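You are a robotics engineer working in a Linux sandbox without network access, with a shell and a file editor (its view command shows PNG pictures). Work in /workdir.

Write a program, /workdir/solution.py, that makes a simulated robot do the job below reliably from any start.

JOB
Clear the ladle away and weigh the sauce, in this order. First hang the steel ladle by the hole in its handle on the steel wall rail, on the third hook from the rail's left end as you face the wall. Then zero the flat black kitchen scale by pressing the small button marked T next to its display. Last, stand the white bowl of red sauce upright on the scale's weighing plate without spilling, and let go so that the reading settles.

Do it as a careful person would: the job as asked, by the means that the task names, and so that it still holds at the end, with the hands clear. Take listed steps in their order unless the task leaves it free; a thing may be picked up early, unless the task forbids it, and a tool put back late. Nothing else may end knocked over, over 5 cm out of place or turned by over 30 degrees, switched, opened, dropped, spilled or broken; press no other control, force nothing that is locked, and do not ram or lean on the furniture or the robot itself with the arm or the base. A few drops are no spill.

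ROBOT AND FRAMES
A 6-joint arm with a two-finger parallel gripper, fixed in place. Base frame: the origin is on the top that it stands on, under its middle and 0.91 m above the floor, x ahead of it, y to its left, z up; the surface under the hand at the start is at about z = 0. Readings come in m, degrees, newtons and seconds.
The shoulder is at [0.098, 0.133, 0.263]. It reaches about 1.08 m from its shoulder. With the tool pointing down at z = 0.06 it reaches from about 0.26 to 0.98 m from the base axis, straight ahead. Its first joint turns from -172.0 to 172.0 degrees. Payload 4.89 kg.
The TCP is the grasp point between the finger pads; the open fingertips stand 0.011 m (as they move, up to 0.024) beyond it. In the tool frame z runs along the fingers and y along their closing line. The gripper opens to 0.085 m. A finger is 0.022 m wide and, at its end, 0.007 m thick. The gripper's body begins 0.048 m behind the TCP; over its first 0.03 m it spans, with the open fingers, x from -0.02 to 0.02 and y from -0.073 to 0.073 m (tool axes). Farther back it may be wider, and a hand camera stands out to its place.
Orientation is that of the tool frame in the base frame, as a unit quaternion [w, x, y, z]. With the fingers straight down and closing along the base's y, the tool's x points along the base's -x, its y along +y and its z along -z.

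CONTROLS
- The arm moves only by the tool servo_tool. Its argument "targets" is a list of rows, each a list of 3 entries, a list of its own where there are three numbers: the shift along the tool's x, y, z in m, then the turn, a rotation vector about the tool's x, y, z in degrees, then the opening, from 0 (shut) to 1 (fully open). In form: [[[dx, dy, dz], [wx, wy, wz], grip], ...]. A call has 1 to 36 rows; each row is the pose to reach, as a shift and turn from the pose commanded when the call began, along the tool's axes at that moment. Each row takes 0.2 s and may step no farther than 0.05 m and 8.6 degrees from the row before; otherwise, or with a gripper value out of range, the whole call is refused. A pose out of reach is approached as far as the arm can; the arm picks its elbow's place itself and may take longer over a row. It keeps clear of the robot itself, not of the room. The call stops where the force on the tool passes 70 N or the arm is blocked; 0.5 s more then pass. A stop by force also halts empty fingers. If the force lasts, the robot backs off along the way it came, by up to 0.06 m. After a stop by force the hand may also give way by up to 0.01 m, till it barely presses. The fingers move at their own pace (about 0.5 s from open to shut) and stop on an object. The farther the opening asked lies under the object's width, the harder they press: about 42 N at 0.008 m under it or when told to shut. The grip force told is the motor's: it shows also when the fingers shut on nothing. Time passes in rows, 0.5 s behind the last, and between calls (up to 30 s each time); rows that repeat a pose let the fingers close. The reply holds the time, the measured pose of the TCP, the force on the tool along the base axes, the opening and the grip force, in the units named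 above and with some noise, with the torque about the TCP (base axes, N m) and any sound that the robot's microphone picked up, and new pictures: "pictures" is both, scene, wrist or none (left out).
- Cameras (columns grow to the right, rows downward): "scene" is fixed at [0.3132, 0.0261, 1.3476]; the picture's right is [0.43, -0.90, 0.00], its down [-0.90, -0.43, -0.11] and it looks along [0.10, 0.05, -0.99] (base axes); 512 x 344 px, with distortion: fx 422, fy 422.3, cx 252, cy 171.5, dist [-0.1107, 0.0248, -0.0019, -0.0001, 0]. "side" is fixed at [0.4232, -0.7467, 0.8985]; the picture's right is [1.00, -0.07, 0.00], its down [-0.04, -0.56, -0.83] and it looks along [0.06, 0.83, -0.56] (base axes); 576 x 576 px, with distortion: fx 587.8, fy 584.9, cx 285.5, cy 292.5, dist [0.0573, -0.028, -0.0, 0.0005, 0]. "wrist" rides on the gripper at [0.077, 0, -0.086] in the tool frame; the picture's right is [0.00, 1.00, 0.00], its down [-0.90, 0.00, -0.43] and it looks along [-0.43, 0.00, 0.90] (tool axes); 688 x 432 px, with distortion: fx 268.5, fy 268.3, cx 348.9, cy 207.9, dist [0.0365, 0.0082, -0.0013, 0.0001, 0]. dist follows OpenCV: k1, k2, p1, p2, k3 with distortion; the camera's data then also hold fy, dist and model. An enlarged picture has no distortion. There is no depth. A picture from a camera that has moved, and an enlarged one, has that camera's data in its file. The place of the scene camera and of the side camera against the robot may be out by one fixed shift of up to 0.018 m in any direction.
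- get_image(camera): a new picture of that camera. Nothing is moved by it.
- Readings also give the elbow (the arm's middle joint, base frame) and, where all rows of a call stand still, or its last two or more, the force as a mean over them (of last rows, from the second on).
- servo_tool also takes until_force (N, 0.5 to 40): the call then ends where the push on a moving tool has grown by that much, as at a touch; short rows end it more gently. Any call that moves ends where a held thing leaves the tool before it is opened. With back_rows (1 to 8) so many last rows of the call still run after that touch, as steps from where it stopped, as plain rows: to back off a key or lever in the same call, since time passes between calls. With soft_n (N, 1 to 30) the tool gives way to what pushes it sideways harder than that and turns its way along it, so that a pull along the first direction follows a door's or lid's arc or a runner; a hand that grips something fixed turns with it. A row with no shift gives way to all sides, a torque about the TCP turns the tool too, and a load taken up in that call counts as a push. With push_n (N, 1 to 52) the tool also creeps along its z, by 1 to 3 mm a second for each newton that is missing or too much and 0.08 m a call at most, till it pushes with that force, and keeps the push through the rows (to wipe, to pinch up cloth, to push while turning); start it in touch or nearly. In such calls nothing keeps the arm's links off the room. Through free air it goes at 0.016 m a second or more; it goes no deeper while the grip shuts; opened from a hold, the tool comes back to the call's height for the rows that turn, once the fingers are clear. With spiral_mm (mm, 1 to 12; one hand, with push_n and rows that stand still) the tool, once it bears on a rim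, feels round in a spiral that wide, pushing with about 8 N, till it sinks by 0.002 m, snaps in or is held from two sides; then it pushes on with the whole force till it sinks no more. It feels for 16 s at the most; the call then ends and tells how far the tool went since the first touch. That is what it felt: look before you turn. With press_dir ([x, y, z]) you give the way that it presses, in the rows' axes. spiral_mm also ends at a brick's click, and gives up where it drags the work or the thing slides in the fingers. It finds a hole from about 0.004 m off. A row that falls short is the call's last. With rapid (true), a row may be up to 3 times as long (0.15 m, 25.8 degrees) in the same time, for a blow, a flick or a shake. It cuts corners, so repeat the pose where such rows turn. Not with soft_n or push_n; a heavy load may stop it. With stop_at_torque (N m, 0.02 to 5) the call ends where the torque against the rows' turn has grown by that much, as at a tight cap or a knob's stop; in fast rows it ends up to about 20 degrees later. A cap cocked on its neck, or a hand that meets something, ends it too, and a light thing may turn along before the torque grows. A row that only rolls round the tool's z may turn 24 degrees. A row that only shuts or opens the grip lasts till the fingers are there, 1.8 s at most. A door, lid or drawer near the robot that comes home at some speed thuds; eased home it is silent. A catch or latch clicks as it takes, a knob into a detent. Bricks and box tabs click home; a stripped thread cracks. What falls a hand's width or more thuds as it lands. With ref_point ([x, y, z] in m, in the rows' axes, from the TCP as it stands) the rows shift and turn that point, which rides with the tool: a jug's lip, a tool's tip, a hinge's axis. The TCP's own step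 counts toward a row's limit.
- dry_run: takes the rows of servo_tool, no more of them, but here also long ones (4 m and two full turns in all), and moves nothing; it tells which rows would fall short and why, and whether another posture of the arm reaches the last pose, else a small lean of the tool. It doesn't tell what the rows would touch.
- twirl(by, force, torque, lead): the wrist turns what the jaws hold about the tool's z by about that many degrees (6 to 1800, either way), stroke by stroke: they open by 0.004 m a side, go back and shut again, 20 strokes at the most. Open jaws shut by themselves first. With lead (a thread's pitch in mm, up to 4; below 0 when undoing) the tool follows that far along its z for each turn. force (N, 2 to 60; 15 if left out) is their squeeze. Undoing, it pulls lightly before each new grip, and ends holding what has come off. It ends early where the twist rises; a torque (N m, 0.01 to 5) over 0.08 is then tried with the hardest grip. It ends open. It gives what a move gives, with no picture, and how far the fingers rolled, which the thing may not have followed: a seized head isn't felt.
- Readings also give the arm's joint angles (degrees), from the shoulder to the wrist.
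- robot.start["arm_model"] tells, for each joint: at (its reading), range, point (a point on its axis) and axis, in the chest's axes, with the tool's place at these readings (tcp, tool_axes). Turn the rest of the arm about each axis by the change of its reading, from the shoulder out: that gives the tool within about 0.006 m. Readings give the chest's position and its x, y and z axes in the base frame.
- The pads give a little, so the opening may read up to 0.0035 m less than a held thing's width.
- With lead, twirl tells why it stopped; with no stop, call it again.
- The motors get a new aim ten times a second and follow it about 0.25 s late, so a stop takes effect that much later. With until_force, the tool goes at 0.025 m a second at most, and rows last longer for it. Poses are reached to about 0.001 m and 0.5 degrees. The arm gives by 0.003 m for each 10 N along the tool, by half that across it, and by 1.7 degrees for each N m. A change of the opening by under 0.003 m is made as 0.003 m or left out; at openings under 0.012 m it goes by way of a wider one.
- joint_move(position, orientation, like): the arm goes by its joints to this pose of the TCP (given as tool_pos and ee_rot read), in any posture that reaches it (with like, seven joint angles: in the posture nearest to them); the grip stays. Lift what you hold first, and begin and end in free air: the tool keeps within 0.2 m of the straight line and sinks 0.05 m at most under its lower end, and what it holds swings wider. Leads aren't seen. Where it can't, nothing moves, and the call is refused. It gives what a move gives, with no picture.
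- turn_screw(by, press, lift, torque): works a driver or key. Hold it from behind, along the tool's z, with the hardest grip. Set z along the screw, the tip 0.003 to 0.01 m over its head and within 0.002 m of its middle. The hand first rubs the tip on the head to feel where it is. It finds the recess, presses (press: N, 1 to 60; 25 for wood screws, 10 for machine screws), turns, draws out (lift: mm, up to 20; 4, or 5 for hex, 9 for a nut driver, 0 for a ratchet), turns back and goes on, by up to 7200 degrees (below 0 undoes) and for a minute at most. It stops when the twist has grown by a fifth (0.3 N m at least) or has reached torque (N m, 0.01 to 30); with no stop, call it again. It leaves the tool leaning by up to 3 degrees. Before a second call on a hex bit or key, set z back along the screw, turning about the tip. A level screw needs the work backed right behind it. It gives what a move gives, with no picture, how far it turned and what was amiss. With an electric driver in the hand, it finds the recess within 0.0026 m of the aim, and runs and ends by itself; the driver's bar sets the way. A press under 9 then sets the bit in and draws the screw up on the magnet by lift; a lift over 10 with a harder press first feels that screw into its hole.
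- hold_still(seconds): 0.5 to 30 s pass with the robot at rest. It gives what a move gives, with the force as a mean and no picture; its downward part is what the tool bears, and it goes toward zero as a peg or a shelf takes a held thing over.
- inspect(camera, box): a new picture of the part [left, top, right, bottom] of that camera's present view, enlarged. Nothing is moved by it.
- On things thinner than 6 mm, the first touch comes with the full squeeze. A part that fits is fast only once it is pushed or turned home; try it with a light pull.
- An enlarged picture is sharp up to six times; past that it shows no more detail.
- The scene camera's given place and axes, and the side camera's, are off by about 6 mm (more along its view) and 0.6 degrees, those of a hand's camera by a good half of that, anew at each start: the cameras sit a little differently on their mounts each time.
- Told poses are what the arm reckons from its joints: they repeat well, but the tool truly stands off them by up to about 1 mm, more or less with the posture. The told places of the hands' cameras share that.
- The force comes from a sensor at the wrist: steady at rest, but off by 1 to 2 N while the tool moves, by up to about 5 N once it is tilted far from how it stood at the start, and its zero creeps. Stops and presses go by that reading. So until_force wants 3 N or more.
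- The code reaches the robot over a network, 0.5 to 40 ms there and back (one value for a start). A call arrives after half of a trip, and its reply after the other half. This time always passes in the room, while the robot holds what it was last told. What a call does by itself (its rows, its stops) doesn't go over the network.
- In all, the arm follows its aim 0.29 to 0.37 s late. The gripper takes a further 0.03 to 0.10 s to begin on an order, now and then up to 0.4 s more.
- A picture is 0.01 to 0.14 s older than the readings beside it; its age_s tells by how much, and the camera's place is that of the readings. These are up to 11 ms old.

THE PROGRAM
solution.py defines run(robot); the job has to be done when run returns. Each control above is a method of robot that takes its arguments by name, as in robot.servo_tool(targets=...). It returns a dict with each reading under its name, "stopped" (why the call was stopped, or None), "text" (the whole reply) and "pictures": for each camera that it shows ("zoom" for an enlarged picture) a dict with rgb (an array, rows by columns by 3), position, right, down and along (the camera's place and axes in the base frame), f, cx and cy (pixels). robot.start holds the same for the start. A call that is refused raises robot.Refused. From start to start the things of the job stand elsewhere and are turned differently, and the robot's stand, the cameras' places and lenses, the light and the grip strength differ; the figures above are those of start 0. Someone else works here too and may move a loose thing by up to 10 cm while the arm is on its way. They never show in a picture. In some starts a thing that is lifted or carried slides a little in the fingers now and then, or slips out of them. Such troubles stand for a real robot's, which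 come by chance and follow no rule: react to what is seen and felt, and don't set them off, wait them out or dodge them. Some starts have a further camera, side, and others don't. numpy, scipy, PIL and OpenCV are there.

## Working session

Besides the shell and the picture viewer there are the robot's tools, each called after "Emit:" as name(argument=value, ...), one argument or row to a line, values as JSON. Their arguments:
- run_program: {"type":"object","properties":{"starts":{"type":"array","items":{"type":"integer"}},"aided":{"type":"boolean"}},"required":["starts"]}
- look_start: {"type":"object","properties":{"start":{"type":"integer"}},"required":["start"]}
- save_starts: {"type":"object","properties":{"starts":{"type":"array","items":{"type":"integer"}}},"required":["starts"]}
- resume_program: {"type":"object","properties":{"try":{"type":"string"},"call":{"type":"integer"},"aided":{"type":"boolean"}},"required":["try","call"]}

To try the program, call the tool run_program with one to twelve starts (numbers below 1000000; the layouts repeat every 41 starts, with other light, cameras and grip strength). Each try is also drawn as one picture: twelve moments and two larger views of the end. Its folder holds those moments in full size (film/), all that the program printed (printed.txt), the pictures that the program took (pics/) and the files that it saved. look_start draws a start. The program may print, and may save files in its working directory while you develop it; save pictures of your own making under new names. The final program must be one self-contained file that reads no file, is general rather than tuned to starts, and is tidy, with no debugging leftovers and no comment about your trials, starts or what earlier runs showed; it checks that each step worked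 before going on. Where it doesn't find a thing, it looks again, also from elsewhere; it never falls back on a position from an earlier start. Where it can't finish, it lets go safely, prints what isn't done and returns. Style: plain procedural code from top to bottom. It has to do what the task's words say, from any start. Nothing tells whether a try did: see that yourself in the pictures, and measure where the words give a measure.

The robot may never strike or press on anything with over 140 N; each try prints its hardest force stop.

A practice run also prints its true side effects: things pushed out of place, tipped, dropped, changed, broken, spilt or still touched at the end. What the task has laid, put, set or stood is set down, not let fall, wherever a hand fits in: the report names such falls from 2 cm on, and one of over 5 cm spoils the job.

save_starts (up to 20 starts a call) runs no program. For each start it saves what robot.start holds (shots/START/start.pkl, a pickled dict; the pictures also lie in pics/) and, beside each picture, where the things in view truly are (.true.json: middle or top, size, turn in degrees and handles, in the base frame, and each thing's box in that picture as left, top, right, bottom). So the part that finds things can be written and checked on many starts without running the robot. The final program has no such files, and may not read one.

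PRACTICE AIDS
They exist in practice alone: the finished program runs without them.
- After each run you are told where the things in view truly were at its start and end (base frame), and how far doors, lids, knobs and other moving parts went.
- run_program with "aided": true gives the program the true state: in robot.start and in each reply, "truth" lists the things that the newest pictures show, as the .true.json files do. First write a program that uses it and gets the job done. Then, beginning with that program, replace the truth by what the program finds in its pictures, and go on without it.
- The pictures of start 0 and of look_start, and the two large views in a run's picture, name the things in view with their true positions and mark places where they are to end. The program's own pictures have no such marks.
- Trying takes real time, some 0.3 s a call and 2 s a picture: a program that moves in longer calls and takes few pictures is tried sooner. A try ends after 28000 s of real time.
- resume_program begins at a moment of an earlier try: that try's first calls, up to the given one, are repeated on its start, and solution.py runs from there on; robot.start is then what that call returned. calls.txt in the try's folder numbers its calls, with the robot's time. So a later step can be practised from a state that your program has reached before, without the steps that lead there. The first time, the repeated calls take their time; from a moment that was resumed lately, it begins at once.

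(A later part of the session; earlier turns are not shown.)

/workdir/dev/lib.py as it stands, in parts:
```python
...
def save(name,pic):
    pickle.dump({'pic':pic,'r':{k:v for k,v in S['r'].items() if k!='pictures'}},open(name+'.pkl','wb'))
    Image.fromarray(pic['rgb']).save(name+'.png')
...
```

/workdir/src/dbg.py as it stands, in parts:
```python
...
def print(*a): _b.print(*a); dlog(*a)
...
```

```bash
cd /workdir; cat src/p3.py
```

```text
# ---------------------------------------------------------------- seeing

def project(view, points):
    """Pixels of points in the room; those behind the camera fall outside the picture."""
    local = (points - view.position) @ view.axes
    xy = local[..., :2] / np.maximum(local[..., 2:], 1e-3)
    r2 = np.minimum(np.sum(xy ** 2, -1, keepdims=True), 4)
    return view.centre + view.focus * xy * (1 + view.bulge[0] * r2 + view.bulge[1] * r2 ** 2)


def sample(image, pixels):
    """The image's values at an array of pixels, and zero outside it."""
    flat = np.clip(pixels, -9, 9999).reshape(-1, pixels.shape[-2], 2).astype(np.float32)
    return cv2.remap(image, flat, None, cv2.INTER_LINEAR).reshape(pixels.shape[:-1] + image.shape[2:])


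def gripper_mask(view):
    """The part of the picture that the hand itself covers."""
    w = S.reply['width'] / 2
    tip = FINGERTIP - 0.0135 * (2 * w / FULL_OPENING) ** 2
    parts = [(0.012, [(w - 0.001, tip), (w + 0.009, tip), (w + 0.015, tip - 0.045), (w - 0.001, tip - 0.045)]),
             (0.02, [(w + 0.002, tip - 0.05), (w + 0.027, tip - 0.05), (0.072, -0.075), (0.072, -0.09), (0.004, -0.09)]),
             (0.03, [(0, -0.056), (0.03, -0.056), (0.03, -0.09), (0, -0.09)])]
    p, R = pose()
    mask = np.zeros(view.rgb.shape[:2], np.uint8)
    for half, outline in parts:
        for side in (-1, 1):
            corners = np.array([(x, side * y, z) for x in (-half, half) for y, z in outline])
            cv2.fillConvexPoly(mask, cv2.convexHull(np.int32(project(view, p + corners @ R.T))), 1)
    return cv2.dilate(mask, np.ones((9, 9))) > 0


def view_of(picture, hide_hand=True):
    """A wrist picture with its camera in the room's axes, and with its edges as doubled-angle vectors."""
    view = SimpleNamespace(rgb=picture['rgb'].astype(np.float32), focus=np.array([picture['f'], picture['fy']]),
                           centre=np.array([picture['cx'], picture['cy']]), bulge=picture['dist'][:2],
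                           position=np.array(picture['position']) @ S.axes + pose()[1] @ S.camera_shift,
                           axes=S.axes.T @ np.column_stack([picture[k] for k in ('right', 'down', 'along')]))
    view.free = np.float32(~(gripper_mask(view) & hide_hand))
    level = np.log(cv2.GaussianBlur(view.rgb, (0, 0), 0.8) + 16)
    view.light, view.grey = level.mean(2), cv2.GaussianBlur(level[..., 2] - level[..., 0], (0, 0), 0.7)
    view.red = level[..., 0] - level[..., 1]
    both = np.dstack([view.light, 2.5 * view.grey])
    slope = cv2.Sobel(both, cv2.CV_32F, 1, 0, scale=1 / 8) + 1j * cv2.Sobel(both, cv2.CV_32F, 0, 1, scale=1 / 8)
    edge = np.sum(slope ** 2, 2)
    edge = edge / np.sqrt(np.abs(edge) + 1e-9) / (np.sqrt(np.abs(edge)) + 0.05) * view.free
    edge = np.dstack([edge.real, edge.imag])
    view.edges = {blur: cv2.GaussianBlur(edge, (0, 0), blur) for blur in (0.7, 1.5, 3)}
    return view


def picture(hide_hand=True):
    return view_of(S.robot.get_image(camera='wrist')['pictures']['wrist'], hide_hand)


def counter_picture():
    """A picture with maps, from 0 to 1, of the ways in which its pixels differ from the counter's wood."""
    view = picture()
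    pixels = project(view, counter_grid((0.2, S.wall - 0.6), (0.9, S.wall - 0.05), 0.01))
    pixels = pixels[sample(view.free, pixels) > 0.9][None]
    if S.wood is None:
        S.wood = [np.median(sample(tint, pixels)) for tint in (view.grey, view.red)]
    off = np.abs(view.grey - S.wood[0]) + np.abs(view.red - S.wood[1])
    view.not_wood = np.clip((off - 0.12) / 0.2, 0, 1) * view.free
    view.dull = view.not_wood * np.clip((np.percentile(sample(view.light, pixels), 70) - view.light) / 0.15 + 0.5, 0, 1)
    view.sauce = np.clip((view.red - S.wood[1] - 0.25) / 0.3, 0, 1) * view.free
    size = int(0.09 * view.focus[0] / view.position[2])
    greyer = cv2.morphologyEx(cv2.GaussianBlur(view.grey, (0, 0), 1), cv2.MORPH_TOPHAT, np.ones((size, size)))
    view.steel = cv2.GaussianBlur(np.clip((greyer - 0.06) / 0.2, 0, 1) * view.free, (0, 0), size / 40)
    return view


def support(view, points, tangents, blur=0.7):
    """How well the picture's edges follow an outline at each of its points, from -1 to 1."""
    pixels = project(view, points)
    u, v = np.moveaxis(unit(project(view, points + 0.001 * tangents) - pixels), -1, 0)
    edge = sample(view.edges[blur], pixels)
    return edge[..., 0] * (v * v - u * u) - edge[..., 1] * 2 * u * v


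def climb(score, start, spread, rounds=7, count=120):
    """The best parameters near start, and their score, by sampling ever closer round the best ones."""
    best = mean = np.array(start, float)
    scatter = np.diag(np.square(spread))
    for _ in range(rounds):
        tries = np.vstack([best, S.random.multivariate_normal(mean, scatter, count, method='eigh')])
        scores = score(tries)
        elite = tries[np.argsort(-scores)[:count // 10]]
        best, mean = elite[0], elite.mean(0)
        scatter = 0.25 * scatter + 0.75 * np.cov(elite.T)
    return best, scores.max()


def curve(corners, count):
    """Evenly spaced points and tangents along a line through the corners."""
    corners = np.array(corners, float)
    run = np.append(0, np.cumsum(np.linalg.norm(np.diff(corners, axis=0), axis=1)))
    points = np.column_stack([np.interp(np.linspace(0, run[-1], count), run, c) for c in corners.T])
    return points, unit(np.gradient(points, axis=0))


def placed(outline, p, R):
    """An outline's points and tangents in the room, for rows of poses."""
    back = R.transpose(0, 2, 1)
    return outline[0] @ back + p[:, None], outline[1] @ back


def circle(radius, count, centre=0):
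    degrees = np.arange(count) * 360 / count
    return centre + radius * heading(degrees), heading(degrees + 90)


def rectangle(left, front, right, back, count):
    """Points and tangents along a level rectangle's sides, short of its corners."""
    corners = np.array([(left, front, 0), (right, front, 0), (right, back, 0), (left, back, 0)])
    sides = [curve([0.9 * a + 0.1 * b, 0.1 * a + 0.9 * b], count) for a, b in zip(corners, np.roll(corners, -1, 0))]
    return [np.vstack(part) for part in zip(*sides)]


def counter_grid(low, high, step, height=0.0):
    """A level grid of points, with x along its rows."""
    x, y = np.meshgrid(np.arange(low[0], high[0], step), np.arange(low[1], high[1], step))
    return np.dstack([x, y, np.full_like(x, height)])


def peaks(image, points, count, apart):
    """The grid points at the image's highest local maxima."""
    rows, columns = np.nonzero((image == cv2.dilate(image, np.ones((apart, apart)))) & (image > 0))
    order = np.argsort(-image[rows, columns])[:count]
    return points[rows[order], columns[order]]


def camera_shift_in(view):
    """How far the camera sits from its told place, in the tool's axes, from the edges of the open finger pads."""
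    half, inner, seam, outer, tip, heel = 0.0102, 0.0425, 0.0445, 0.0495, 0.01, -0.0265
    lines = [((half, inner, tip), (half, outer, tip), 8), ((half, inner, tip), (-half, inner, tip), 12),
             ((-half, inner, tip), (-half, inner, heel), 16), ((-half, inner, heel), (-half, outer - 0.003, heel), 4),
             ((half, seam, tip), (half, seam, heel), 8), ((half, outer, tip), (half, outer, heel), 8)]
    edges = [curve(np.array([a, b]) * (1, side, 1), count) for a, b, count in lines for side in (-1, 1)]
    points, tangents = [np.vstack(part) for part in zip(*edges)]
    p, R = pose()

    def score(shifts, blur):
        return support(view, p + (points - shifts[:, None]) @ R.T, tangents @ R.T, blur).mean(1)

    grid = np.mgrid[-12:13:1.5, -12:13:1.5, -12:13:1.5].reshape(3, -1).T / 1000
    return climb(lambda shifts: score(shifts, 0.7), grid[score(grid, 3).argmax()], [0.001] * 3)


# ---------------------------------------------------------------- the counter and the rail

COUNTER_DEPTH = 0.62
HOOK_PITCH = 0.1
# A hook's wire from its tip to the rail, and the rail, from the point where things hang.
HOOK_WIRE = curve(np.array([(0, -14, 16), (0, -14, 4), (0, -12.2, -0.2), (0, -8, -2), (0, 8, -2), (0, 12.2, -0.2),
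                            (0, 14, 4), (0, 14, 46)]) / 1000, 24)
RAIL = np.array([0, 0.023, 0.052])


def wall_in(view):
    """The direction and distance of the wall, and how clear they are, from the wood's two long borders."""
    step, reach = 0.005, 220
    grid = counter_grid((-reach * step,) * 2, (reach * step,) * 2, step)
    pixels = project(view, grid)
    usable = cv2.erode(np.uint8((sample(view.free, pixels) > 0.9) & (sample(view.light, pixels) > 3.7)), np.ones((7, 7)))
    grey = cv2.GaussianBlur(sample(view.grey, pixels), (0, 0), 1.2)
    slope = (cv2.Sobel(grey, cv2.CV_32F, 1, 0) + 1j * cv2.Sobel(grey, cv2.CV_32F, 0, 1)) / 8
    strong = (usable > 0) & (np.abs(slope) > 0.017)
    directions = (np.round(np.angle(slope[strong], deg=True) * 2).astype(int) + np.arange(-24, 25)[:, None]) % 720
    distances = np.round(np.sum(heading(directions / 2) * grid[strong], -1) / step).astype(int) + 2 * reach
    votes = np.zeros((720, 4 * reach))
    np.add.at(votes, (directions, distances), np.minimum(np.abs(slope[strong]) / 0.05, 1))
    votes = np.sqrt(cv2.GaussianBlur(votes, (0, 0), sigmaX=1.2, sigmaY=0.5))
    depth = round(COUNTER_DEPTH / step)
    both = votes[:, 2 * reach + 20:2 * reach + depth] + votes[:, 2 * reach + 20 - depth:2 * reach]
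    direction, distance = np.unravel_index(both.argmax(), both.shape)
    return direction / 2, (distance + 20) * step, both.max()


def rod_support(view, points, tangents, radius, blur):
    """The support for both sides of a round rod, and whether each of its points is in sight."""
    across = radius * unit(np.cross(tangents, points - view.position))
    found = support(view, points + across, tangents, blur) + support(view, points - across, tangents, blur)
    return found / 2, sample(view.free, project(view, points))


def hook_support(view, places, blur):
    """For hooks at an array of places: the support for each, that for its piece of rail, and its share in sight."""
    wire, seen = rod_support(view, places[..., None, :] + HOOK_WIRE[0], HOOK_WIRE[1], 0.00175, blur)
    rail, _ = rod_support(view, places[..., None, :] + RAIL + np.outer([-0.04, -0.02, 0.02, 0.04], X), X, 0.006, blur)
    return wire.mean(-1), rail.mean(-1), seen.mean(-1)


def row_match(view, places, offsets, blur):
    """How well a row of hooks, at these numbers of pitches from each place, explains the picture."""
    wire, rail, _ = hook_support(view, places[:, None] + np.outer(offsets, HOOK_PITCH * X), blur)
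    return (0.8 * wire + 0.2 * rail).mean(1)


def third_hook_in(view):
    """The third hook from the rail's left end, or None if the picture does not show that end and the hooks."""
    offsets = np.arange(-2, 3)
    grid = np.mgrid[-0.05:0.05:0.004, -0.085:-0.03:0.01, -0.1:0.02:0.005].reshape(3, -1).T
    grid += [view.position[0], S.wall, view.position[2]]
    guesses = grid[np.argsort(-row_match(view, grid, offsets, 1.5))[:40:8]]
    place, _ = max([climb(lambda places: row_match(view, places, offsets, 0.7), guess, (0.003, 0.008, 0.004))
                    for guess in guesses], key=lambda fit: fit[1])
    row = place + np.outer(np.arange(-5, 6), HOOK_PITCH * X)
    wire, rail, seen = hook_support(view, row, 0.7)
    row, present = row[seen > 0.9], (wire + rail)[seen > 0.9] - 0.4
    first = int(np.argmin(np.append(0, np.cumsum(present))))
    if not 1 <= first <= len(row) - 3 or present[first - 1] > -0.1 or present[first:first + 3].min() < 0.1:
        return None
    return row[first + 2]


# ---------------------------------------------------------------- the bowl and the scale

RIM_RADIUS, RIM_HEIGHT, SAUCE_RADIUS, SAUCE_HEIGHT = 0.0745, 0.067, 0.0525, 0.026
# The scale's parts, from the middle of its weighing plate.
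SCALE_TOP = 0.018
SCALE_BODY, DISPLAY, BUTTON = (-0.084, -0.127, 0.084, 0.091), (-0.03, -0.117, 0.03, -0.093), np.array([0.055, -0.104, 0.003])


def bowl_match(view, feet, blur):
    """How well a bowl with its foot at each of these places explains the picture."""
    def colour(image, radius, height):
        return sample(image, project(view, feet[:, None] + circle(radius, 16, height * Z)[0])).mean(1)

    def edge(radius, height):
        points, tangents = circle(radius, 48, height * Z)
        return support(view, feet[:, None] + points, tangents, blur).mean(1)

    white = colour(view.not_wood, 0.068, RIM_HEIGHT) - colour(view.sauce, 0.068, RIM_HEIGHT)
    return (0.5 * edge(RIM_RADIUS, RIM_HEIGHT) + 0.2 * edge(SAUCE_RADIUS, SAUCE_HEIGHT)
            + 0.3 * np.minimum(colour(view.sauce, 0.025, SAUCE_HEIGHT), white))


def fit_bowl(view, guess, height):
    """The place of the bowl's foot at this height, and how well it fits."""
    def score(blur):
        return lambda places: bowl_match(view, np.insert(places, 2, height, 1), blur)

    place, _ = climb(score(3), guess[:2], (0.008, 0.008), 3)
    place, match = climb(score(1.5), place, (0.002, 0.002), 3)
    return np.append(place, height), match


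def bowl_in(view, low, high):
    """The best place between two corners for the bowl's foot, on the counter or the scale, and how well it fits."""
    grid = counter_grid(low, high, 0.008)
    rough = bowl_match(view, grid.reshape(-1, 3), 3).reshape(grid.shape[:2])
    foot, match = max([fit_bowl(view, guess, 0) for guess in peaks(rough, grid, 3, 5)],
                      key=lambda fit: fit[1], default=(np.zeros(3), 0))
    if S.scale is not None and flat_distance(foot[:2], S.scale[:2]) < 0.1:
        return fit_bowl(view, foot, SCALE_TOP)
    return foot, match


def scale_match(view, places, blur):
    """How well a scale at each row of x, y and heading explains the picture."""
    p, R = np.insert(places[:, :2], 2, SCALE_TOP, 1), turn(Z, places[:, 2])
    parts = (rectangle(*SCALE_BODY, 12), 0.5), (rectangle(*DISPLAY, 6), 0.35), (circle(0.008, 12, BUTTON), 0.15)
    return sum(weight * support(view, *placed(outline, p, R), blur).mean(1) for outline, weight in parts)


def fit_scale(view, guess):
    guess, _ = climb(lambda places: scale_match(view, places, 3), guess, (0.008, 0.008, 5), 4)
    return climb(lambda places: scale_match(view, places, 0.7), guess, (0.002, 0.002, 1), 5)


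def scale_in(view, low, high):
    """The best x, y and heading for the scale between two corners, and how well it fits."""
    grid = counter_grid(low, high, 0.01, SCALE_TOP)
    sides = np.vstack([rectangle(-0.07, -0.095, 0.07, 0.095, 5)[0], rectangle(-0.1, -0.125, 0.1, 0.125, 5)[0]])
    yaws = np.arange(0, 180, 15)
    rough = np.array([sample(view.dull, project(view, grid[:, :, None] + sides @ turn(Z, yaw).T))
                      @ np.repeat([1, -1], 20) for yaw in yaws])
    headed = np.dstack([grid[..., :2], yaws[rough.argmax(0)]])
    fits = [fit_scale(view, np.append((x, y) + 0.018 * heading(yaw + flip + 90)[:2], yaw + flip))
            for x, y, yaw in peaks(rough.max(0), headed, 3, 9) for flip in (0, -180)]
    return max(fits, key=lambda fit: fit[1], default=(None, 0))
```

```bash
cd /workdir; cat src/p4.py; head -70 runs/028_start25/log.txt | cut -c1-230
```

```text
# ---------------------------------------------------------------- the ladle's shape

# The ladle's own axes: x from the handle's curled end to the cup, z up when it lies level,
# and the origin where the handle is held. The handle is a strip: x, z and half its width.
STRIP = np.array([(-44.5, -12.7, 6), (-49.3, -10.7, 8), (-54.3, -8.5, 9), (-57.2, -7, 9), (-58.8, -5.3, 9),
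                  (-59.7, -3.2, 9), (-59.5, -0.9, 9), (-58.3, 1.7, 9), (-56.2, 4.6, 9), (-54, 7.1, 9), (-51.8, 8.8, 9),
                  (-49.7, 9.4, 9), (-47.2, 9.4, 9), (-43.6, 8.6, 9), (-25.6, 4.9, 8.7), (0, -0.2, 7.6), (30, -6.2, 6.4),
                  (57, -11, 5.6), (81, -13.3, 5.2), (101, -14.8, 5)]) / 1000
STRIP_HALF_THICKNESS = 0.0015
# The underside of the curl, which bears on the hook.
CURL = np.array([-0.0585, 0, -0.001])
CUP, CUP_AXIS = np.array([0.1105, 0, 0.015]), np.array([0.972, 0, -0.235])
CUP_WALL = np.array([(0, 28.3), (8, 26.8), (16, 24.5), (20, 22), (23, 17.5), (25.5, 10), (26.5, 1)]) / 1000


def strip_line(across, count, part=slice(None)):
    """Points and tangents along the handle, at a share of its half width from the middle."""
    x, z, half = STRIP[part].T
    return curve(np.column_stack([x, across * half, z]), count)


def strip_outline(eye, count, part=slice(None)):
    """Both sides of the handle's silhouette, for rows of camera places in the ladle's axes."""
    edge, tangents = strip_line(1, count, part)
    middle, wide = edge * (1, 0, 1), edge * Y
    thick = STRIP_HALF_THICKNESS * np.cross(tangents, Y)
    outward = np.cross(tangents, eye[:, None] - middle)
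    shares = unit(np.stack([np.sum(outward * wide, -1), np.sum(outward * thick, -1)], -1))
    offset = shares[..., :1] * wide + shares[..., 1:] * thick
    return np.hstack([middle + offset, middle - offset]), np.vstack([tangents, tangents])


def cup_ring(depth, radius, degrees):
    angle = np.radians(degrees)[..., None]
    return CUP + depth * CUP_AXIS + radius * (np.cos(angle) * Y + np.sin(angle) * np.cross(CUP_AXIS, Y))


def cup_outline(eye):
    """The cup's rim and silhouette, for rows of camera places in the ladle's axes."""
    sight = unit(eye - CUP)[:, None]
    degrees = np.arange(0, 360, 22.5)
    rim = cup_ring(0, CUP_WALL[0, 1], degrees), cup_ring(0, 1, degrees + 90) - CUP
    wall, slope = curve(CUP_WALL, 9)
    along, sideways = sight @ CUP_AXIS, sight @ Y + 1j * (sight @ np.cross(CUP_AXIS, Y))
    grazing = np.arccos(np.clip(slope[:, 1] * along / (slope[:, 0] * np.abs(sideways) + 1e-9), -1, 1))
    degrees = np.degrees(np.angle(sideways) + np.hstack([grazing, -grazing]))
    wall, slope = np.tile(wall, (2, 1)), np.tile(slope, (2, 1))
    normals = cup_ring(-slope[:, 1:], slope[:, :1], degrees) - CUP
    edge = cup_ring(wall[:, :1], wall[:, 1:], degrees), unit(np.cross(normals, sight))
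    return [np.hstack([np.broadcast_to(a, (len(eye),) + a.shape), b]) for a, b in zip(rim, edge)]


def lying(places):
    """The ladle's origin and axes on the counter, for rows of x, y, heading and roll."""
    x, y, yaw, roll = np.atleast_2d(places).T
    ends = [np.vstack([strip_line(side, 12, slice(14))[0] for side in (-1, 1)]),
            np.vstack([cup_ring(depth, radius, np.arange(0, 360, 15)) for depth, radius in CUP_WALL[:4]])]
    rolls, pitch = np.arange(-180, 181, 5), np.zeros(73)
    for _ in range(3):
        upward = (turn(Y, pitch) @ turn(X, rolls))[:, 2]
        curl_foot, cup_foot = [(upward @ end.T).min(1) for end in ends]
        pitch += np.degrees((cup_foot - curl_foot) / 0.16)
    height, pitch = [np.interp(roll, rolls, values, period=360) for values in (0.001 - curl_foot, pitch)]
    return np.column_stack([x, y, height]), turn(Z, yaw) @ turn(Y, pitch) @ turn(X, roll)


def held(grips, side):
    """The ladle's origin and axes in the tool's axes, with the pads on the handle's faces.

    Each row holds the curl's place, the ladle's pivot between the pads and its lean out of their plane.
    The curl lies towards `side` of the tool's y.
    """
    grips = np.atleast_2d(grips)
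    R = turn(Y, grips[:, 3]) @ np.column_stack([-X, -side * Z, -side * Y]) @ turn(Y, -grips[:, 4])
    return grips[:, :3] - R @ CURL, R


# ---------------------------------------------------------------- finding the ladle

def outline_match(view, p, R, blur):
    """How well the picture's edges follow the whole ladle, for rows of poses."""
    eye = np.einsum('ni,nij->nj', view.position - p, R)
    return (0.55 * support(view, *placed(strip_outline(eye, 34), p, R), blur).mean(1)
            + 0.45 * support(view, *placed(cup_outline(eye), p, R), blur).mean(1))


def lying_match(view, places, blur):
    """How well a ladle at each of these places on the counter explains the picture."""
    p, R = lying(places)
    inside = np.vstack([strip_line(0, 16)[0], cup_ring(0.01, 0.014, np.arange(0, 360, 45))])
    inside = placed((inside, inside), p, R)[0]
    yaw, roll = places[:, 2:3], places[:, 3]
    around = np.hstack([inside[:, 2:13:2] + 0.028 * heading(yaw + 90), inside[:, 2:13:2] + 0.028 * heading(yaw - 90),
                        inside[:, 16:].mean(1, keepdims=True) + 0.046 * heading(yaw + np.arange(-120, 121, 48))])
    colour = sample(view.steel, project(view, inside)).mean(1) - sample(view.dull, project(view, around)).mean(1)
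    return 0.8 * outline_match(view, p, R, blur) + 0.2 * colour + 0.015 * (np.cos(np.radians(roll)) - 1)


def ladle_guesses(view, low, high):
    """Likely places for the ladle: a grey spot between two corners for its cup, with a grey strip leading to it."""
    grid = counter_grid(low, high, 0.004, 0.028)
    in_the_open = np.min([stand_distance(grid)] + [box_distance(grid, *keep_out()[k]) for k in ('wall', 'blender', 'mixer')], 0) > 0
    spots = cv2.GaussianBlur(sample(view.steel, project(view, grid)) * in_the_open, (0, 0), 3)
    yaw, roll = [a.ravel() for a in np.meshgrid(np.arange(0, 360, 3), (0, -55, 55, -115, 115, 180))]
    turned = np.column_stack([0 * yaw, 0 * yaw, yaw, roll]).astype(float)
    turned[:, :2] = -(lying(turned)[1] @ (CUP + 0.008 * CUP_AXIS))[:, :2]
    guesses = []
    for cup in peaks(spots, grid, 16, 7):
        places = turned + [cup[0], cup[1], 0, 0]
        scores = lying_match(view, places, 3).reshape(6, -1)
        guesses += [(row.max(), choice[row.argmax()]) for row, choice in zip(scores, places.reshape(6, -1, 4))]
    return [place for _, place in sorted(guesses, key=lambda guess: -guess[0])[:10]]


def ladle_in(view, low, high, expected=None):
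    """The ladle's x, y, heading and roll that fit the picture best, and how well they fit."""
    def score(blur):
        return lambda places: lying_match(view, places, blur)

    guesses = ladle_guesses(view, low, high)
    for place in guesses[:1] + ([] if expected is None else [expected]):
        guesses += [np.append(place[:3], roll) for roll in (0, -55, 55, -115, 115, 180)]
    rough = sorted([climb(score(3), guess, (0.008, 0.008, 4, 12), 5, 80) for guess in guesses], key=lambda fit: -fit[1])
    fine = [climb(score(0.7), place, (0.003, 0.003, 1.5, 8)) for place, _ in rough[:5]]
    place, match = max(fine, key=lambda fit: fit[1], default=(np.zeros(4), 0))
    return np.append(place[:2], (place[2:] + 180) % 360 - 180), match


def without_hook_tip(view):
    """A copy of the view that ignores the hook's tip, which may stand in front of the curl."""
    tip = S.hook + HOOK_WIRE[0][:7]
    width = int(0.006 * view.focus[0] / np.linalg.norm(tip[0] - view.position)) + 4
    keep = cv2.polylines(np.ones_like(view.free), [np.int32(project(view, tip))], False, 0, width)
    edges = {blur: edge * keep[..., None] for blur, edge in view.edges.items()}
    return SimpleNamespace(**{**vars(view), 'free': view.free * keep, 'edges': edges})


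def curl_in(view, side):
    """The grip, as `held` takes it, that fits the curl in the picture best, and how well it fits."""
    tool, axes = pose()
    view = without_hook_tip(view)
    dark = np.clip(cv2.morphologyEx(view.light, cv2.MORPH_BLACKHAT, np.ones((9, 9))) / 0.4, 0, 1) * view.free
    near, middle = strip_line(side, 40, slice(15)), strip_line(0, 150)

    def score(grips, blur):
        p, R = held(grips, side)
        strip = placed(middle, p, R)[0]
        _, across, depth = strip[np.arange(len(p)), np.abs(strip[..., 0]).argmin(1)].T
        unlikely = (across / 0.012) ** 2 + ((depth - 0.012) / 0.05) ** 2 + ((grips[:, 4] - 11) / 25) ** 2
        p, R = tool + p @ axes.T, axes @ R
        eye = np.einsum('ni,nij->nj', view.position - p, R)
        edge = placed(near, p, R)
        return (0.35 * support(view, *edge, max(blur, 1.5)).mean(1)
                + 0.35 * sample(cv2.GaussianBlur(dark, (0, 0), blur), project(view, edge[0])).mean(1)
                + 0.3 * support(view, *placed(strip_outline(eye, 24, slice(15)), p, R), blur).mean(1) - unlikely)

    grid = np.mgrid[0.025:0.08:0.0015, 0:1, -0.03:0.035:0.004, -25:56:10, 11:12].reshape(5, -1).T
    grid[:, 1] = 0.012 * side
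    guesses = grid[np.argsort(-score(grid, 3))[:15:3]]
    return max([climb(lambda grips: score(grips, 0.7), guess, (0.002, 0.001, 0.003, 6, 2), 10) for guess in guesses],
               key=lambda fit: fit[1])


def hook_near(view, guess):
    """The hook's place from close by, fitted together with its neighbours, and how well it fits."""
    guess, _ = climb(lambda places: row_match(view, places, (-1, 0, 1), 3), guess, [0.003] * 3, 4)
    return climb(lambda places: row_match(view, places, (-1, 0, 1), 1.5), guess, [0.001] * 3, 5)


def hanging_match(view, hook):
    """How well a ladle that hangs from this hook, either way round, explains the picture."""
    def score(swings, blur):
        R = turn(Z, swings[:, 0]) @ turn(X, swings[:, 1]) @ turn(Y, 90 + swings[:, 2])
        return outline_match(view, hook + swings[:, 3:] - R @ CURL, R, blur)

    fits = []
    for facing in (0, 180):
        swing, _ = climb(lambda swings: score(swings, 3), (facing, 0, 5, 0, 0, 0.002), (10, 4, 4, 0.001, 0.001, 0.001))
        fits.append(climb(lambda swings: score(swings, 0.7), swing, (4, 1, 1, 0.001, 0.001, 0.001)))
    return max(fits, key=lambda fit: fit[1])
  servo t=1 [ 0.571 -0.106  0.532] [-27   3   0  74  77  90 -27] w 0.0852 F [0.0, -0.2, 0.1]  
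  servo t=6 [0.34  0.075 0.485] [-55  -9   0 116  12  55  -3] w 0.0852 F [-1.0, -0.5, 3.3]  
  pic 1 find_hook
  pic 2 find_hook
  servo t=8 [0.34  0.075 0.485] [-55  -9   0 116  12  55  -3] w 0.0852 F [-1.0, -0.5, 3.5]  
  servo t=11 [ 0.45  -0.261  0.384] [-61  13   0  85  59  71  22] w 0.0852 F [-1.1, 0.2, 1.1]  
  pic 3 survey>overview>counter_picture
  servo t=14 [ 0.45  -0.26   0.384] [-61  13   0  85  59  71  22] w 0.0852 F [-0.9, 0.2, 1.4]  
  servo t=18 [0.391 0.043 0.221] [-13  -2   0 123  97  94  13] w 0.0852 F [0.0, -1.7, 1.8]  
  servo t=20 [0.286 0.214 0.188] [ 10 -14   0 141 114  80   8] w 0.0852 F [0.0, -0.4, 0.8]  
  pic 4 find_ladle>look_at>counter_picture
ladle [ 0.2164  0.2344 -0.917   4.7973] 0.6085288337757786
grip room False 0.0307878551775951 1 24
  servo t=23 [0.286 0.214 0.188] [  9 -14   0 141 114  80   8] w 0.0408 F [0.1, -0.3, 0.7]  
  servo t=24 [0.256 0.234 0.081] [ 16  12   0 138 122  82  15] w 0.0408 F [-0.2, -0.7, 2.5]  
  servo t=27 [0.225 0.235 0.029] [ 18  20   0 144 135  81  16] w 0.0408 F [0.0, -1.5, 2.5]  
  servo t=29 [0.225 0.235 0.029] [ 18  20   0 144 135  80  16] w 0.0 F [-0.1, -1.3, 2.8]  
  servo t=30 [0.225 0.235 0.029] [ 18  20   0 144 135  80  16] w 0.04 F [0.0, -1.3, 2.5]  
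  servo t=32 [0.26  0.234 0.09 ] [ 16  11   0 138 119  81  15] w 0.04 F [-0.7, -1.8, 1.4]  
  servo t=34 [0.26  0.234 0.09 ] [ 16  11   0 138 119  81  15] w 0.0848 F [-0.6, -1.7, 1.5]  
  servo t=36 [0.284 0.202 0.192] [  7 -17   0 142 113  81   7] w 0.0848 F [-0.5, -0.1, 0.2]  
  pic 5 find_ladle>look_at>counter_picture
ladle [ 0.1482  0.3065  8.6682 37.5008] 0.5419261032978593
  servo t=38 [0.284 0.202 0.192] [  7 -17   0 142 113  81   7] w 0.0848 F [-0.4, -0.4, 0.2]  
  servo t=42 [0.236 0.27  0.18 ] [ 22 -14   0 142 120  78 -47] w 0.0848 F [-0.4, -0.8, 1.2]  
  pic 6 find_ladle>look_at>counter_picture
ladle [ 0.1491  0.3069  9.201  34.7604] 0.5627439441701837
grip room False -0.02031105159231398 1 57
rake -0.009189909512485613 -1 2 50 20 [0.0497 0.0428 0.0346 0.0276]
  servo t=45 [0.236 0.27  0.18 ] [ 22 -14   0 142 120  78 -47] w 0.0 F [-0.8, -0.8, 1.5]  
  servo t=47 [0.236 0.27  0.18 ] [ 22 -14   0 142 120  78 -47] w 0.0852 F [-0.6, -0.9, 1.4]  
  servo t=49 [0.278 0.258 0.165] [ 11  -2   0 137 110  71 -33] w 0.0852 F [-1.0, -0.8, 1.3]  
  pic 7 find_ladle>look_at>counter_picture
ladle [ 0.1487  0.3065  8.7645 36.0393] 0.5957399004555051
grip room False -0.019687521740249493 1 57
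rake -0.009178892174700304 -1 2 50 20 [0.05   0.0431 0.0351 0.0282]
  servo t=52 [0.278 0.258 0.165] [ 11  -3   0 137 111  71 -33] w 0.0 F [-1.0, -1.1, 1.2]  
  servo t=54 [0.278 0.258 0.165] [ 11  -3   0 137 111  71 -33] w 0.0848 F [-0.9, -1.0, 1.6]  
  servo t=56 [0.278 0.261 0.159] [ 11  -2   0 137 112  71 -32] w 0.0848 F [-0.1, -1.3, 1.8]  
  pic 8 find_ladle>look_at>counter_picture
ladle [ 0.1489  0.3068  8.6544 36.4057] 0.6048925550872786
grip room False -0.019952917574163766 1 57
rake -0.009186220416610262 -1 2 50 20 [0.0496 0.0428 0.0348 0.0279]
  servo t=59 [0.278 0.261 0.159] [ 11  -2   0 137 112  71 -32] w 0.0 F [-0.3, -1.3, 1.8]  
  servo t=61 [0.278 0.261 0.159] [ 11  -2   0 137 112  71 -32] w 0.0852 F [-0.2, -1.3, 1.7]  
  servo t=62 [0.264 0.266 0.183] [ 12  -6   0 136 107  70 -30] w 0.0852 F [-0.7, -1.3, 1.6]  
  pic 9 find_ladle>look_at>counter_picture
ladle [ 0.1482  0.3066  8.5853 38.4076] 0.6023983222930307
grip room False -0.01969632915115197 1 57
rake -0.009163711141483732 -1 2 50 20 [0.05   0.043  0.0348 0.0278]
  servo t=65 [0.264 0.266 0.183] [ 12  -6   0 136 107  70 -30] w 0.0 F [-0.9, -1.3, 1.5]  
  servo t=67 [0.264 0.266 0.183] [ 12  -6   0 136 107  70 -30] w 0.0852 F [-0.8, -1.4, 1.5]  
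  servo t=69 [0.255 0.262 0.157] [ 12  -4   0 140 113  70   0] w 0.0852 F [-0.2, -1.0, 1.7]  
  pic 10 find_ladle>look_at>counter_picture
ladle [ 0.1477  0.3062  8.6486 36.0702] 0.5846269367183338
grip room False -0.01935736625848259 1 57
rake -0.010486697418588785 -1 3 40 20 [0.0502 0.0434 0.0354 0.0285]
  servo t=73 [0.255 0.262 0.157] [ 12  -4   0 140 113  70   0] w 0.0 F [-0.2, -1.1, 1.9]  
  servo t=74 [0.255 0.262 0.157] [ 12  -4   0 140 113  70   0] w 0.0848 F [-0.4, -1.1, 1.9]  
  servo t=76 [0.269 0.266 0.178] [ 12  -5   0 136 108  70 -30] w 0.0848 F [-1.0, -1.5, 1.6]  
  pic 11 find_ladle>look_at>counter_picture
ladle [ 0.1488  0.3065  8.9978 35.4574] 0.596838881475656
grip room False -0.01981724679857059 1 57
rake -0.009180439010645074 -1 2 50 20 [0.0501 0.0431 0.035  0.028 ]
  servo t=80 [0.269 0.266 0.178] [ 12  -5   0 136 108  70 -30] w 0.0 F [-0.8, -1.4, 1.5]  
  servo t=82 [0.269 0.266 0.178] [ 12  -5   0 136 108  70 -30] w 0.0852 F [-0.7, -1.4, 1.5]  
  servo t=83 [0.274 0.259 0.156] [ 11  -2   0 138 113  71 -32] w 0.0852 F [-0.2, -1.4, 2.4]  
  pic 12 find_ladle>look_at>counter_picture
ladle [ 0.1486  0.3065  8.5797 36.7878] 0.5992774972805179
grip room False -0.019609163455484115 1 57
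```

```bash
cd /workdir; ls runs/028_start25 | head -80 | tr '\n' ' '; ls runs/028_start25/film; cat dev/t20.py; cat dev/h.py; cat dev/v.py; cat dev/sim.py
```

```text
calls.txt film film.png log.txt pics printed.txt solution.py v01.pkl v02.pkl v03.pkl v04.pkl v05.pkl v06.pkl v07.pkl v08.pkl v09.pkl v10.pkl v11.pkl v12.pkl v13.pkl v14.pkl v15.pkl v16.pkl v17.pkl v18.pkl 00_0s.png
01_11s.png
02_23s.png
03_36s.png
04_47s.png
05_59s.png
06_65s.png
07_80s.png
08_93s.png
09_106s.png
10_121s.png
11_128s.png
from h import *
def dlog(*a): pass
def restore(f):
    d=pickle.load(open(f,'rb')); vars(S).update(d['S']); S.reply=d['r']; return d
if __name__=='__main__':
    d=restore('/workdir/runs/020_start46/v16.pkl')
    plate, lift = np.append(S.scale[:2], SCALE_TOP), CARRY_HEIGHT * Z
    touch = ('counter', 'scale', 'bowl', 'over the bowl')
    for deg in range(0,360,45):
        out=heading(deg)
        for side in (1,-1):
            R = frame(-Z - 0.306 * out, side * np.cross(Z, out))
            reach = (RIM_RADIUS - 0.003) * out + (RIM_HEIGHT - 0.002) * Z
            p=S.bowl+reach; g=plate+reach
            load = [((S.bowl + 0.04 * Z - p) @ R, RIM_RADIUS)]
            print(deg,side,room_at(p,R,touch,BOWL_OPENING),room_at(g,R,touch,BOWL_OPENING),room_along(p+lift,R,g+lift,R,touch,0.012,load))
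def why(q,touch=(),opening=None,load=None):
    q=np.atleast_2d(q)
    if np.isnan(q).any(): return 'unreachable'
    opening = S.reply['width'] if opening is None else opening
    centres, radii, parts = spheres(q, opening, S.load if load is None else load)
    outer = np.isin(parts, ('wrist', 'hand', 'finger', 'load'))
    res=[]
    g=np.where(parts != 'shoulder', stand_distance(centres) - radii + 0.03 * ~outer, 1); res.append((g.min(),'stand',parts[g.min(0).argmin()]))
    for name, box in keep_out().items():
        exempt = np.isin(parts, ('finger', 'load', 'hand' if name in ('ladle', 'bowl') else '')) & (name in touch)
        exempt |= (parts != 'load') & (name == 'over the bowl')
        exempt |= np.isin(parts, ('shoulder', 'upper arm')) & (name == 'bottles')
        g=np.where(exempt, 1, box_distance(centres, *box) - radii); res.append((g.min(),name,parts[g.min(0).argmin()]))
    res.append((clearance(q,touch,opening,load).min()+1e-9,'self',''))
    a=min(res); return '%.3f %s/%s'%a
if __name__=='__main__':
    for deg in range(0,360,45):
        out=heading(deg)
        for side in (1,-1):
            R = frame(-Z - 0.306 * out, side * np.cross(Z, out))
            reach = (RIM_RADIUS - 0.003) * out + (RIM_HEIGHT - 0.002) * Z
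            p=S.bowl+reach; g=plate+reach
            load = [((S.bowl + 0.04 * Z - p) @ R, RIM_RADIUS)]
            print(deg,side,why(inverse(g,R),touch,BOWL_OPENING),'|',why(inverse(*line(p+lift,R,g+lift,R,0.015)),touch,0.012,load),inverse(g,R).round())
"""offline harness: loads the program's parts and saved pictures"""
import sys,time; sys.path.insert(0,'/workdir/dev')
from v import *
import pickle
for _f in ('p1','p2','p3','p4','p5'):
    if os.path.exists(f'/workdir/src/{_f}.py'): exec(compile(open(f'/workdir/src/{_f}.py').read(),_f,'exec'),globals())
from room import truths
S.random=np.random.default_rng(0); S.wrist=1
def setup(n):
    T=truths(n%41); S.axes=turn(Z,T['kitchen scale pan']['yaw']); S.hook=np.array(T['third utensil rail hook']['top'])@S.axes; S.wall=S.hook[1]+0.061; S.loose={}; S.wood=None; S.scale=None; S.camera_shift=np.zeros(3); S.load=[]
    return T
_cal={}
def get(f,cal=True):
    """view, truth(dict in room axes), raw"""
    n=int(f.split('start')[1].split('/')[0]); d=pickle.load(open(f,'rb'))
    if d['pic']['rgb'].ndim<3: d['pic']['rgb']=cv2.imdecode(d['pic']['rgb'],1)
    T=setup(n); S.reply=d['r']
    if 'S' in d and 'truth' in d and d['truth'] is None: S.axes=d['S']['axes']
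    T=dict(T); T.update({t['name']:t for t in (d.get('truth') or [])})
    S.camera_shift=np.zeros(3)
    if 'S' in d and 'camera_shift' in d['S']: S.camera_shift=d['S']['camera_shift']
    elif cal:
        key=os.path.dirname(f)
        if key not in _cal:
            ref=[k for k in (key+'/v01.pkl',f'/workdir/shots/{n}/start.pkl') if os.path.exists(k)][0]
            e=pickle.load(open(ref,'rb'))
            if 'pic' in e: pic=e['pic']; pic['rgb']=cv2.imdecode(pic['rgb'],1); S.reply=e['r']
            else: pic=e['pictures']['wrist']; S.reply=e
            _cal[key]=camera_shift_in(view_of(pic,False))[0]; S.reply=d['r']
        S.camera_shift=_cal[key]
    return view_of(d['pic']),T,d
def tr(T,name,key='centre'): return np.array(T[name][key]).reshape(-1)[:3]@S.axes
def yaw_of(T,name): return T[name]['yaw']-np.degrees(np.arctan2(S.axes[1,0],S.axes[0,0]))
def draw(view,pts,im=None,col=(0,255,0),k=1):
    im=cv2.resize(view.rgb.astype(np.uint8),None,fx=k,fy=k,interpolation=cv2.INTER_CUBIC) if im is None else im
    for u,v in (project(view,pts.reshape(-1,3))+0.5)*k-0.5:
        if abs(u)<5000 and abs(v)<5000: cv2.circle(im,(int(round(u)),int(round(v))),0 if k<2 else 1,col,-1)
    return im
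def crop(im,view,P,half,k=1):
    u,v=(project(view,P)*k).astype(int); im=cv2.copyMakeBorder(im,600*k,600*k,600*k,600*k,0); u=np.clip(u,0,688*k)+600*k; v=np.clip(v,0,432*k)+600*k
    return im[v-half*k:v+half*k,u-half*k:u+half*k]
def files(who=None,pat='runs/01[67]_start*/v*.pkl'): return sorted(glob.glob('/workdir/'+pat))

def mark_steel(v,f=None):
    global picture
    if f is not None:
        picture=lambda: view0
        view0=get(os.path.dirname(f)+'/v03.pkl')[0]; counter_picture()
    picture=lambda: v
    return counter_picture()
import sys,pickle,cv2,numpy as np,glob,json,os
from PIL import Image
np.set_printoptions(precision=4,suppress=True,linewidth=200)
def lv(f):
    d=pickle.load(open(f,'rb')); d['pic']['rgb']=cv2.imdecode(d['pic']['rgb'],1); return d
def tile(ims,cols,out='/workdir/dev/a.png',w=None,labels=None):
    ims=[np.ascontiguousarray(i) for i in ims]
    if w: ims=[cv2.resize(i,(w,int(i.shape[0]*w/i.shape[1])),interpolation=cv2.INTER_AREA) for i in ims]
    H=max(i.shape[0] for i in ims);W=max(i.shape[1] for i in ims)
    M=np.zeros((H*((len(ims)+cols-1)//cols),W*cols,3),np.uint8)
    for k,i in enumerate(ims):
        if labels: cv2.putText(i,str(labels[k]),(3,13),0,0.45,(0,255,0))
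        M[(k//cols)*H:(k//cols)*H+i.shape[0],(k%cols)*W:(k%cols)*W+i.shape[1]]=i
    Image.fromarray(M).save(out)
if __name__=='__main__':
    cols=int(sys.argv[1]); fs=sys.argv[2:]
    tile([lv(f)['pic']['rgb'] for f in fs],cols,w=min(688,1400//cols),labels=[f[-22:-4] for f in fs])
"""kinematic stand-in with truth for vision: checks planning offline"""
import sys; sys.path.insert(0,'/workdir/dev')
from room import truths, load
import numpy as np, time, os
from types import SimpleNamespace as NS
from scipy.spatial.transform import Rotation
SRC=''.join(open(f'/workdir/src/p{k}.py').read() for k in range(1,6))
def trial(n,shake=0,verbose=False,seed=0):
    G={}; exec(compile(SRC,'all','exec'),G); S=G['S']; g=NS(**G); T=truths(n); rng=np.random.default_rng(n+100*seed)
    A=g.turn(g.Z,T['kitchen scale pan']['yaw']); rot=T['kitchen scale pan']['yaw']
    hook=np.array(T['third utensil rail hook']['top'])@A; L=T['sauce ladle']; yaw=L['yaw']-rot
    W=NS(ladle=np.append((np.array(L['centre'])@A-0.038*g.heading(yaw))[:2],[yaw,0]),bowl=np.array(T['small bowl']['centre'])@A*(1,1,0),scale=np.array(T['kitchen scale pan']['top'])@A*(1,1,0),held=None,hung=False,notes=[],sweep=0,low=1)
    if shake:
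        for _ in range(100):
            l=W.ladle+np.append(g.heading(rng.uniform(0,360))[:2]*rng.uniform(0.03,0.1),[rng.uniform(-30,30),0])
            pts=l[:2]+np.outer(np.linspace(-0.06,0.11,8),g.heading(l[2])[:2])
            if pts[:,1].max()<hook[1]+0.02 and (pts@A.T[:2,:2])[:,0].min()>0.19 and np.linalg.norm(pts-W.bowl[:2],axis=1).min()>0.1 and np.linalg.norm(pts-W.scale[:2],axis=1).min()>0.14: W.ladle=l; break
    class Fake:
        class Refused(Exception): pass
        def __init__(s): s.start=load(f'/workdir/shots/{n}/start.pkl'); s.r=dict(s.start,text='heard: click',stopped=None); s.calls=0
        def put(s,q):
            a=g.forward(q); x,y,z,w=Rotation.from_matrix(S.axes@a.R[0]).as_quat()
            W.sweep+=np.abs(np.delete(s.r['joint angles'],2)-q)[:5].max()
            s.r=dict(s.r,tool_pos=S.axes@a.p[0],ee_rot=[w,x,y,z],stopped=None); s.r['joint angles']=np.insert(q,2,0); s.calls+=1
            if verbose>1: print('   ',a.p[0].round(3),q.round())
            return s.r
        def check(s,q):
            if 85<q[0]<152 and q[2]<20: return
            keep=S.hook; S.hook=hook; c,r,parts=g.spheres(q,s.r['width'],[]); m=parts!='finger'
            res=[((g.stand_distance(c)-r+0.03*~np.isin(parts,('wrist','hand')))[0],'stand',m&(parts!='shoulder'))]+[((g.box_distance(c,*b)-r)[0],k,m&~(np.isin(parts,('shoulder','upper arm'))&(k=='bottles'))) for k,b in g.keep_out().items() if k not in ('over the bowl','ladle')]
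            S.hook=keep
            for d,k,mm in res:
                d=np.where(mm,d,1)
                if d.min()<W.low and not (k in('bowl','counter','scale') and parts[d.argmin()]=='hand' and d.min()>-0.01):
                    f=sys._getframe(); names=[]
                    while f: names.append(f.f_code.co_name); f=f.f_back
                    W.low=d.min(); W.where=k+'/'+parts[d.argmin()]+' '+'<'.join([n for n in names if n not in('check','servo_tool','follow','glide','<genexpr>','go_to','travel','straight')][:2])
        def joint_move(s,position,orientation,like): return s.put(np.delete(like,2))
        def servo_tool(s,targets,**k):
            p,R=g.pose(); d,w,grip=targets[-1]; p=p+R@d; R=R@Rotation.from_rotvec(w,degrees=True).as_matrix()
            if np.abs(d).max()+np.abs(w).max()==0:
                s.r=dict(s.r,width=grip*0.085)
                if grip==0:
                    if not W.hung and g.flat_distance(p,W.ladle)<0.03: W.held='ladle'; s.r['width']=0.0165 if abs(W.ladle[3])<20 else 0.0036; W.notes.append('edge' if abs(W.ladle[3])<20 else 'face')
                    elif g.flat_distance(p,W.bowl)<0.085 and p[2]<0.09: W.held='bowl'; s.r['width']=0.011; W.foot=(W.bowl-p)@R
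                elif W.held=='ladle':
                    o,a=p+R@S.hold[0],R@S.hold[1]; W.held=None
                    if p[2]>0.3: W.hung=True
                    else:
                        new=np.array([o[0],o[1],np.degrees(np.arctan2(a[1,0],a[0,0])),np.copysign(40,a[2,1])]); W.notes.append('moved %.2f/%.0f'%(g.flat_distance(new,W.ladle),(new[2]-W.ladle[2]+180)%360-180)); W.ladle=new
                elif W.held=='bowl': W.held=None; W.bowl=(p+R@W.foot)*(1,1,0)+0.018*g.Z
                return s.r
            q=np.delete(s.r['joint angles'],2).astype(float)
            for d,w,_ in targets[:-2] if k.get('until_force')==8 else targets:
                p0,R0=g.pose(); p=p0+R0@d; R=R0@Rotation.from_rotvec(w,degrees=True).as_matrix()
                for _ in range(6):
                    a=g.forward(q+np.vstack([np.zeros(6),0.01*np.eye(6)]))
                    e=lambda k,p,R: np.append(p-a.p[k],0.2*Rotation.from_matrix(R@a.R[k].T).as_rotvec())
                    J=np.array([e(0,a.p[k],a.R[k]) for k in range(1,7)]).T/0.01
                    q=q+np.linalg.solve(J.T@J+1e-9*np.eye(6),J.T@e(0,p,R))
                s.check(q)
            return s.put(q)
        def hold_still(s,seconds): return s.r
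    G['dlog']=(lambda *a: print(*a)) if verbose else (lambda *a: W.notes.append('press %.0f/%d/%d'%(a[1]*1000,a[2],a[3])) if a[0]=='press room' and (a[2]<0 or a[3]) else None)
    G['print']=lambda *a: W.notes.append(a[0][:4] if a[0].startswith('Done') else a[0])
    G.update(view_of=lambda *a: None,picture=lambda **k: None,counter_picture=lambda: NS(steel=np.zeros((9,9),np.float32),dull=np.zeros((9,9),np.float32)),project=lambda v,p:p[:,:2],wall_in=lambda v:(rot+90,hook[1]+0.061,20),camera_shift_in=lambda v:(np.ones(3)*1e-5,1),
      third_hook_in=lambda v:hook,bowl_in=lambda *a:(W.bowl,0.6),fit_bowl=lambda *a:(W.bowl,0.6),scale_in=lambda *a:(W.scale,0.6),fit_scale=lambda *a:(W.scale,0.6),ladle_in=lambda *a:(W.ladle,0.6),
      curl_in=lambda v,side:(np.array([0.054,0.014*side,-0.002,18.5,12.5]),0.6),hook_near=lambda v,h:(hook,0.3),hanging_match=lambda v,h:(0,0.6*W.hung),held_bowl=lambda v,f:f,scale_has_moved=lambda v:False)
    tv=G['travel']
    def travel(*a):
        ok=tv(*a)
        if not ok: W.notes.append('notravel:'+sys._getframe(1).f_code.co_name)
        return ok
    G['travel']=travel
    f=Fake(); t=time.time(); G['run'](f)
    return f'{n}: {" | ".join(W.notes)} low {W.low*1000:.0f} {W.where} calls {f.calls} {time.time()-t:.0f}s'
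def job(a):
    try: return trial(*a)
    except Exception as e:
        import traceback; return f'{a[0]}: CRASH '+' '.join(traceback.format_exc().split())[-160:]
if __name__=='__main__':
    np.set_printoptions(precision=3,suppress=True,linewidth=200)
    shake=int(sys.argv[1]); ns=[int(a) for a in sys.argv[2:]] or range(41)
    from multiprocessing import Pool
    with Pool(2) as P:
        for r in P.imap(job,[(n,shake,int(os.environ.get('V',0)),shake) for n in ns]): print(r,flush=True)
```

```bash
cd /workdir/dev; python -c "
from PIL import Image
im=Image.open('../runs/028_start25/film.png'); print(im.size); im.thumbnail((1400,1400)); im.save('a.png')"; cat room.py | head -30
```

```text
(1280, 1000)
import sys; sys.path.insert(0,'/workdir/dev')
from geo import *
import glob,time
def truths(s):
    T={}
    for f in glob.glob(f'/workdir/shots/{s}/pics/*.true.json'):
        for t in json.load(open(f))['things']: T[t['name']]=t
    return T
def true_room(s):
    T=truths(s); th=np.radians(T['kitchen scale pan']['yaw']); H=np.array(T['third utensil rail hook']['top']); return th,H
def find_counter(pics):
    res=0.005; half=1.1; n=int(2*half/res)
    votes=np.zeros((720,n*2))
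    for pic in pics:
        im=ortho(pic,-half,half,-half,half,res).astype(np.float32)
        ok=cv2.erode((im.max(2)>35).astype(np.uint8),np.ones((7,7)))>0
        im=cv2.GaussianBlur(im,(0,0),1.2)+4
        red=np.log(im[...,0]/im[...,2])
        gx=-cv2.Sobel(red,cv2.CV_32F,1,0)/8; gy=cv2.Sobel(red,cv2.CV_32F,0,1)/8
        g=np.hypot(gx,gy); i,j=np.nonzero(ok&(g>0.02))
        x=-half+j*res;y=half-i*res; w=np.minimum(g[i,j],0.06)/0.06
        a=np.round(np.degrees(np.arctan2(gy[i,j],gx[i,j]))*2).astype(int)
        for k in range(-24,25):
            b=(a+k)%720; an=np.radians(b/2)
            np.add.at(votes,(b,np.round((x*np.cos(an)+y*np.sin(an))/res).astype(int)+n),w)
    votes=cv2.GaussianBlur(votes,(0,0),sigmaX=1.2,sigmaY=0.5)
    D=int(round(0.62/res))
    front=np.roll(votes,D,1)
    sc=np.sqrt(votes)+np.sqrt(front); sc[:,:n+20]=0; sc[:,n+D:]=0
    b,c=np.unravel_index(sc.argmax(),sc.shape)
```

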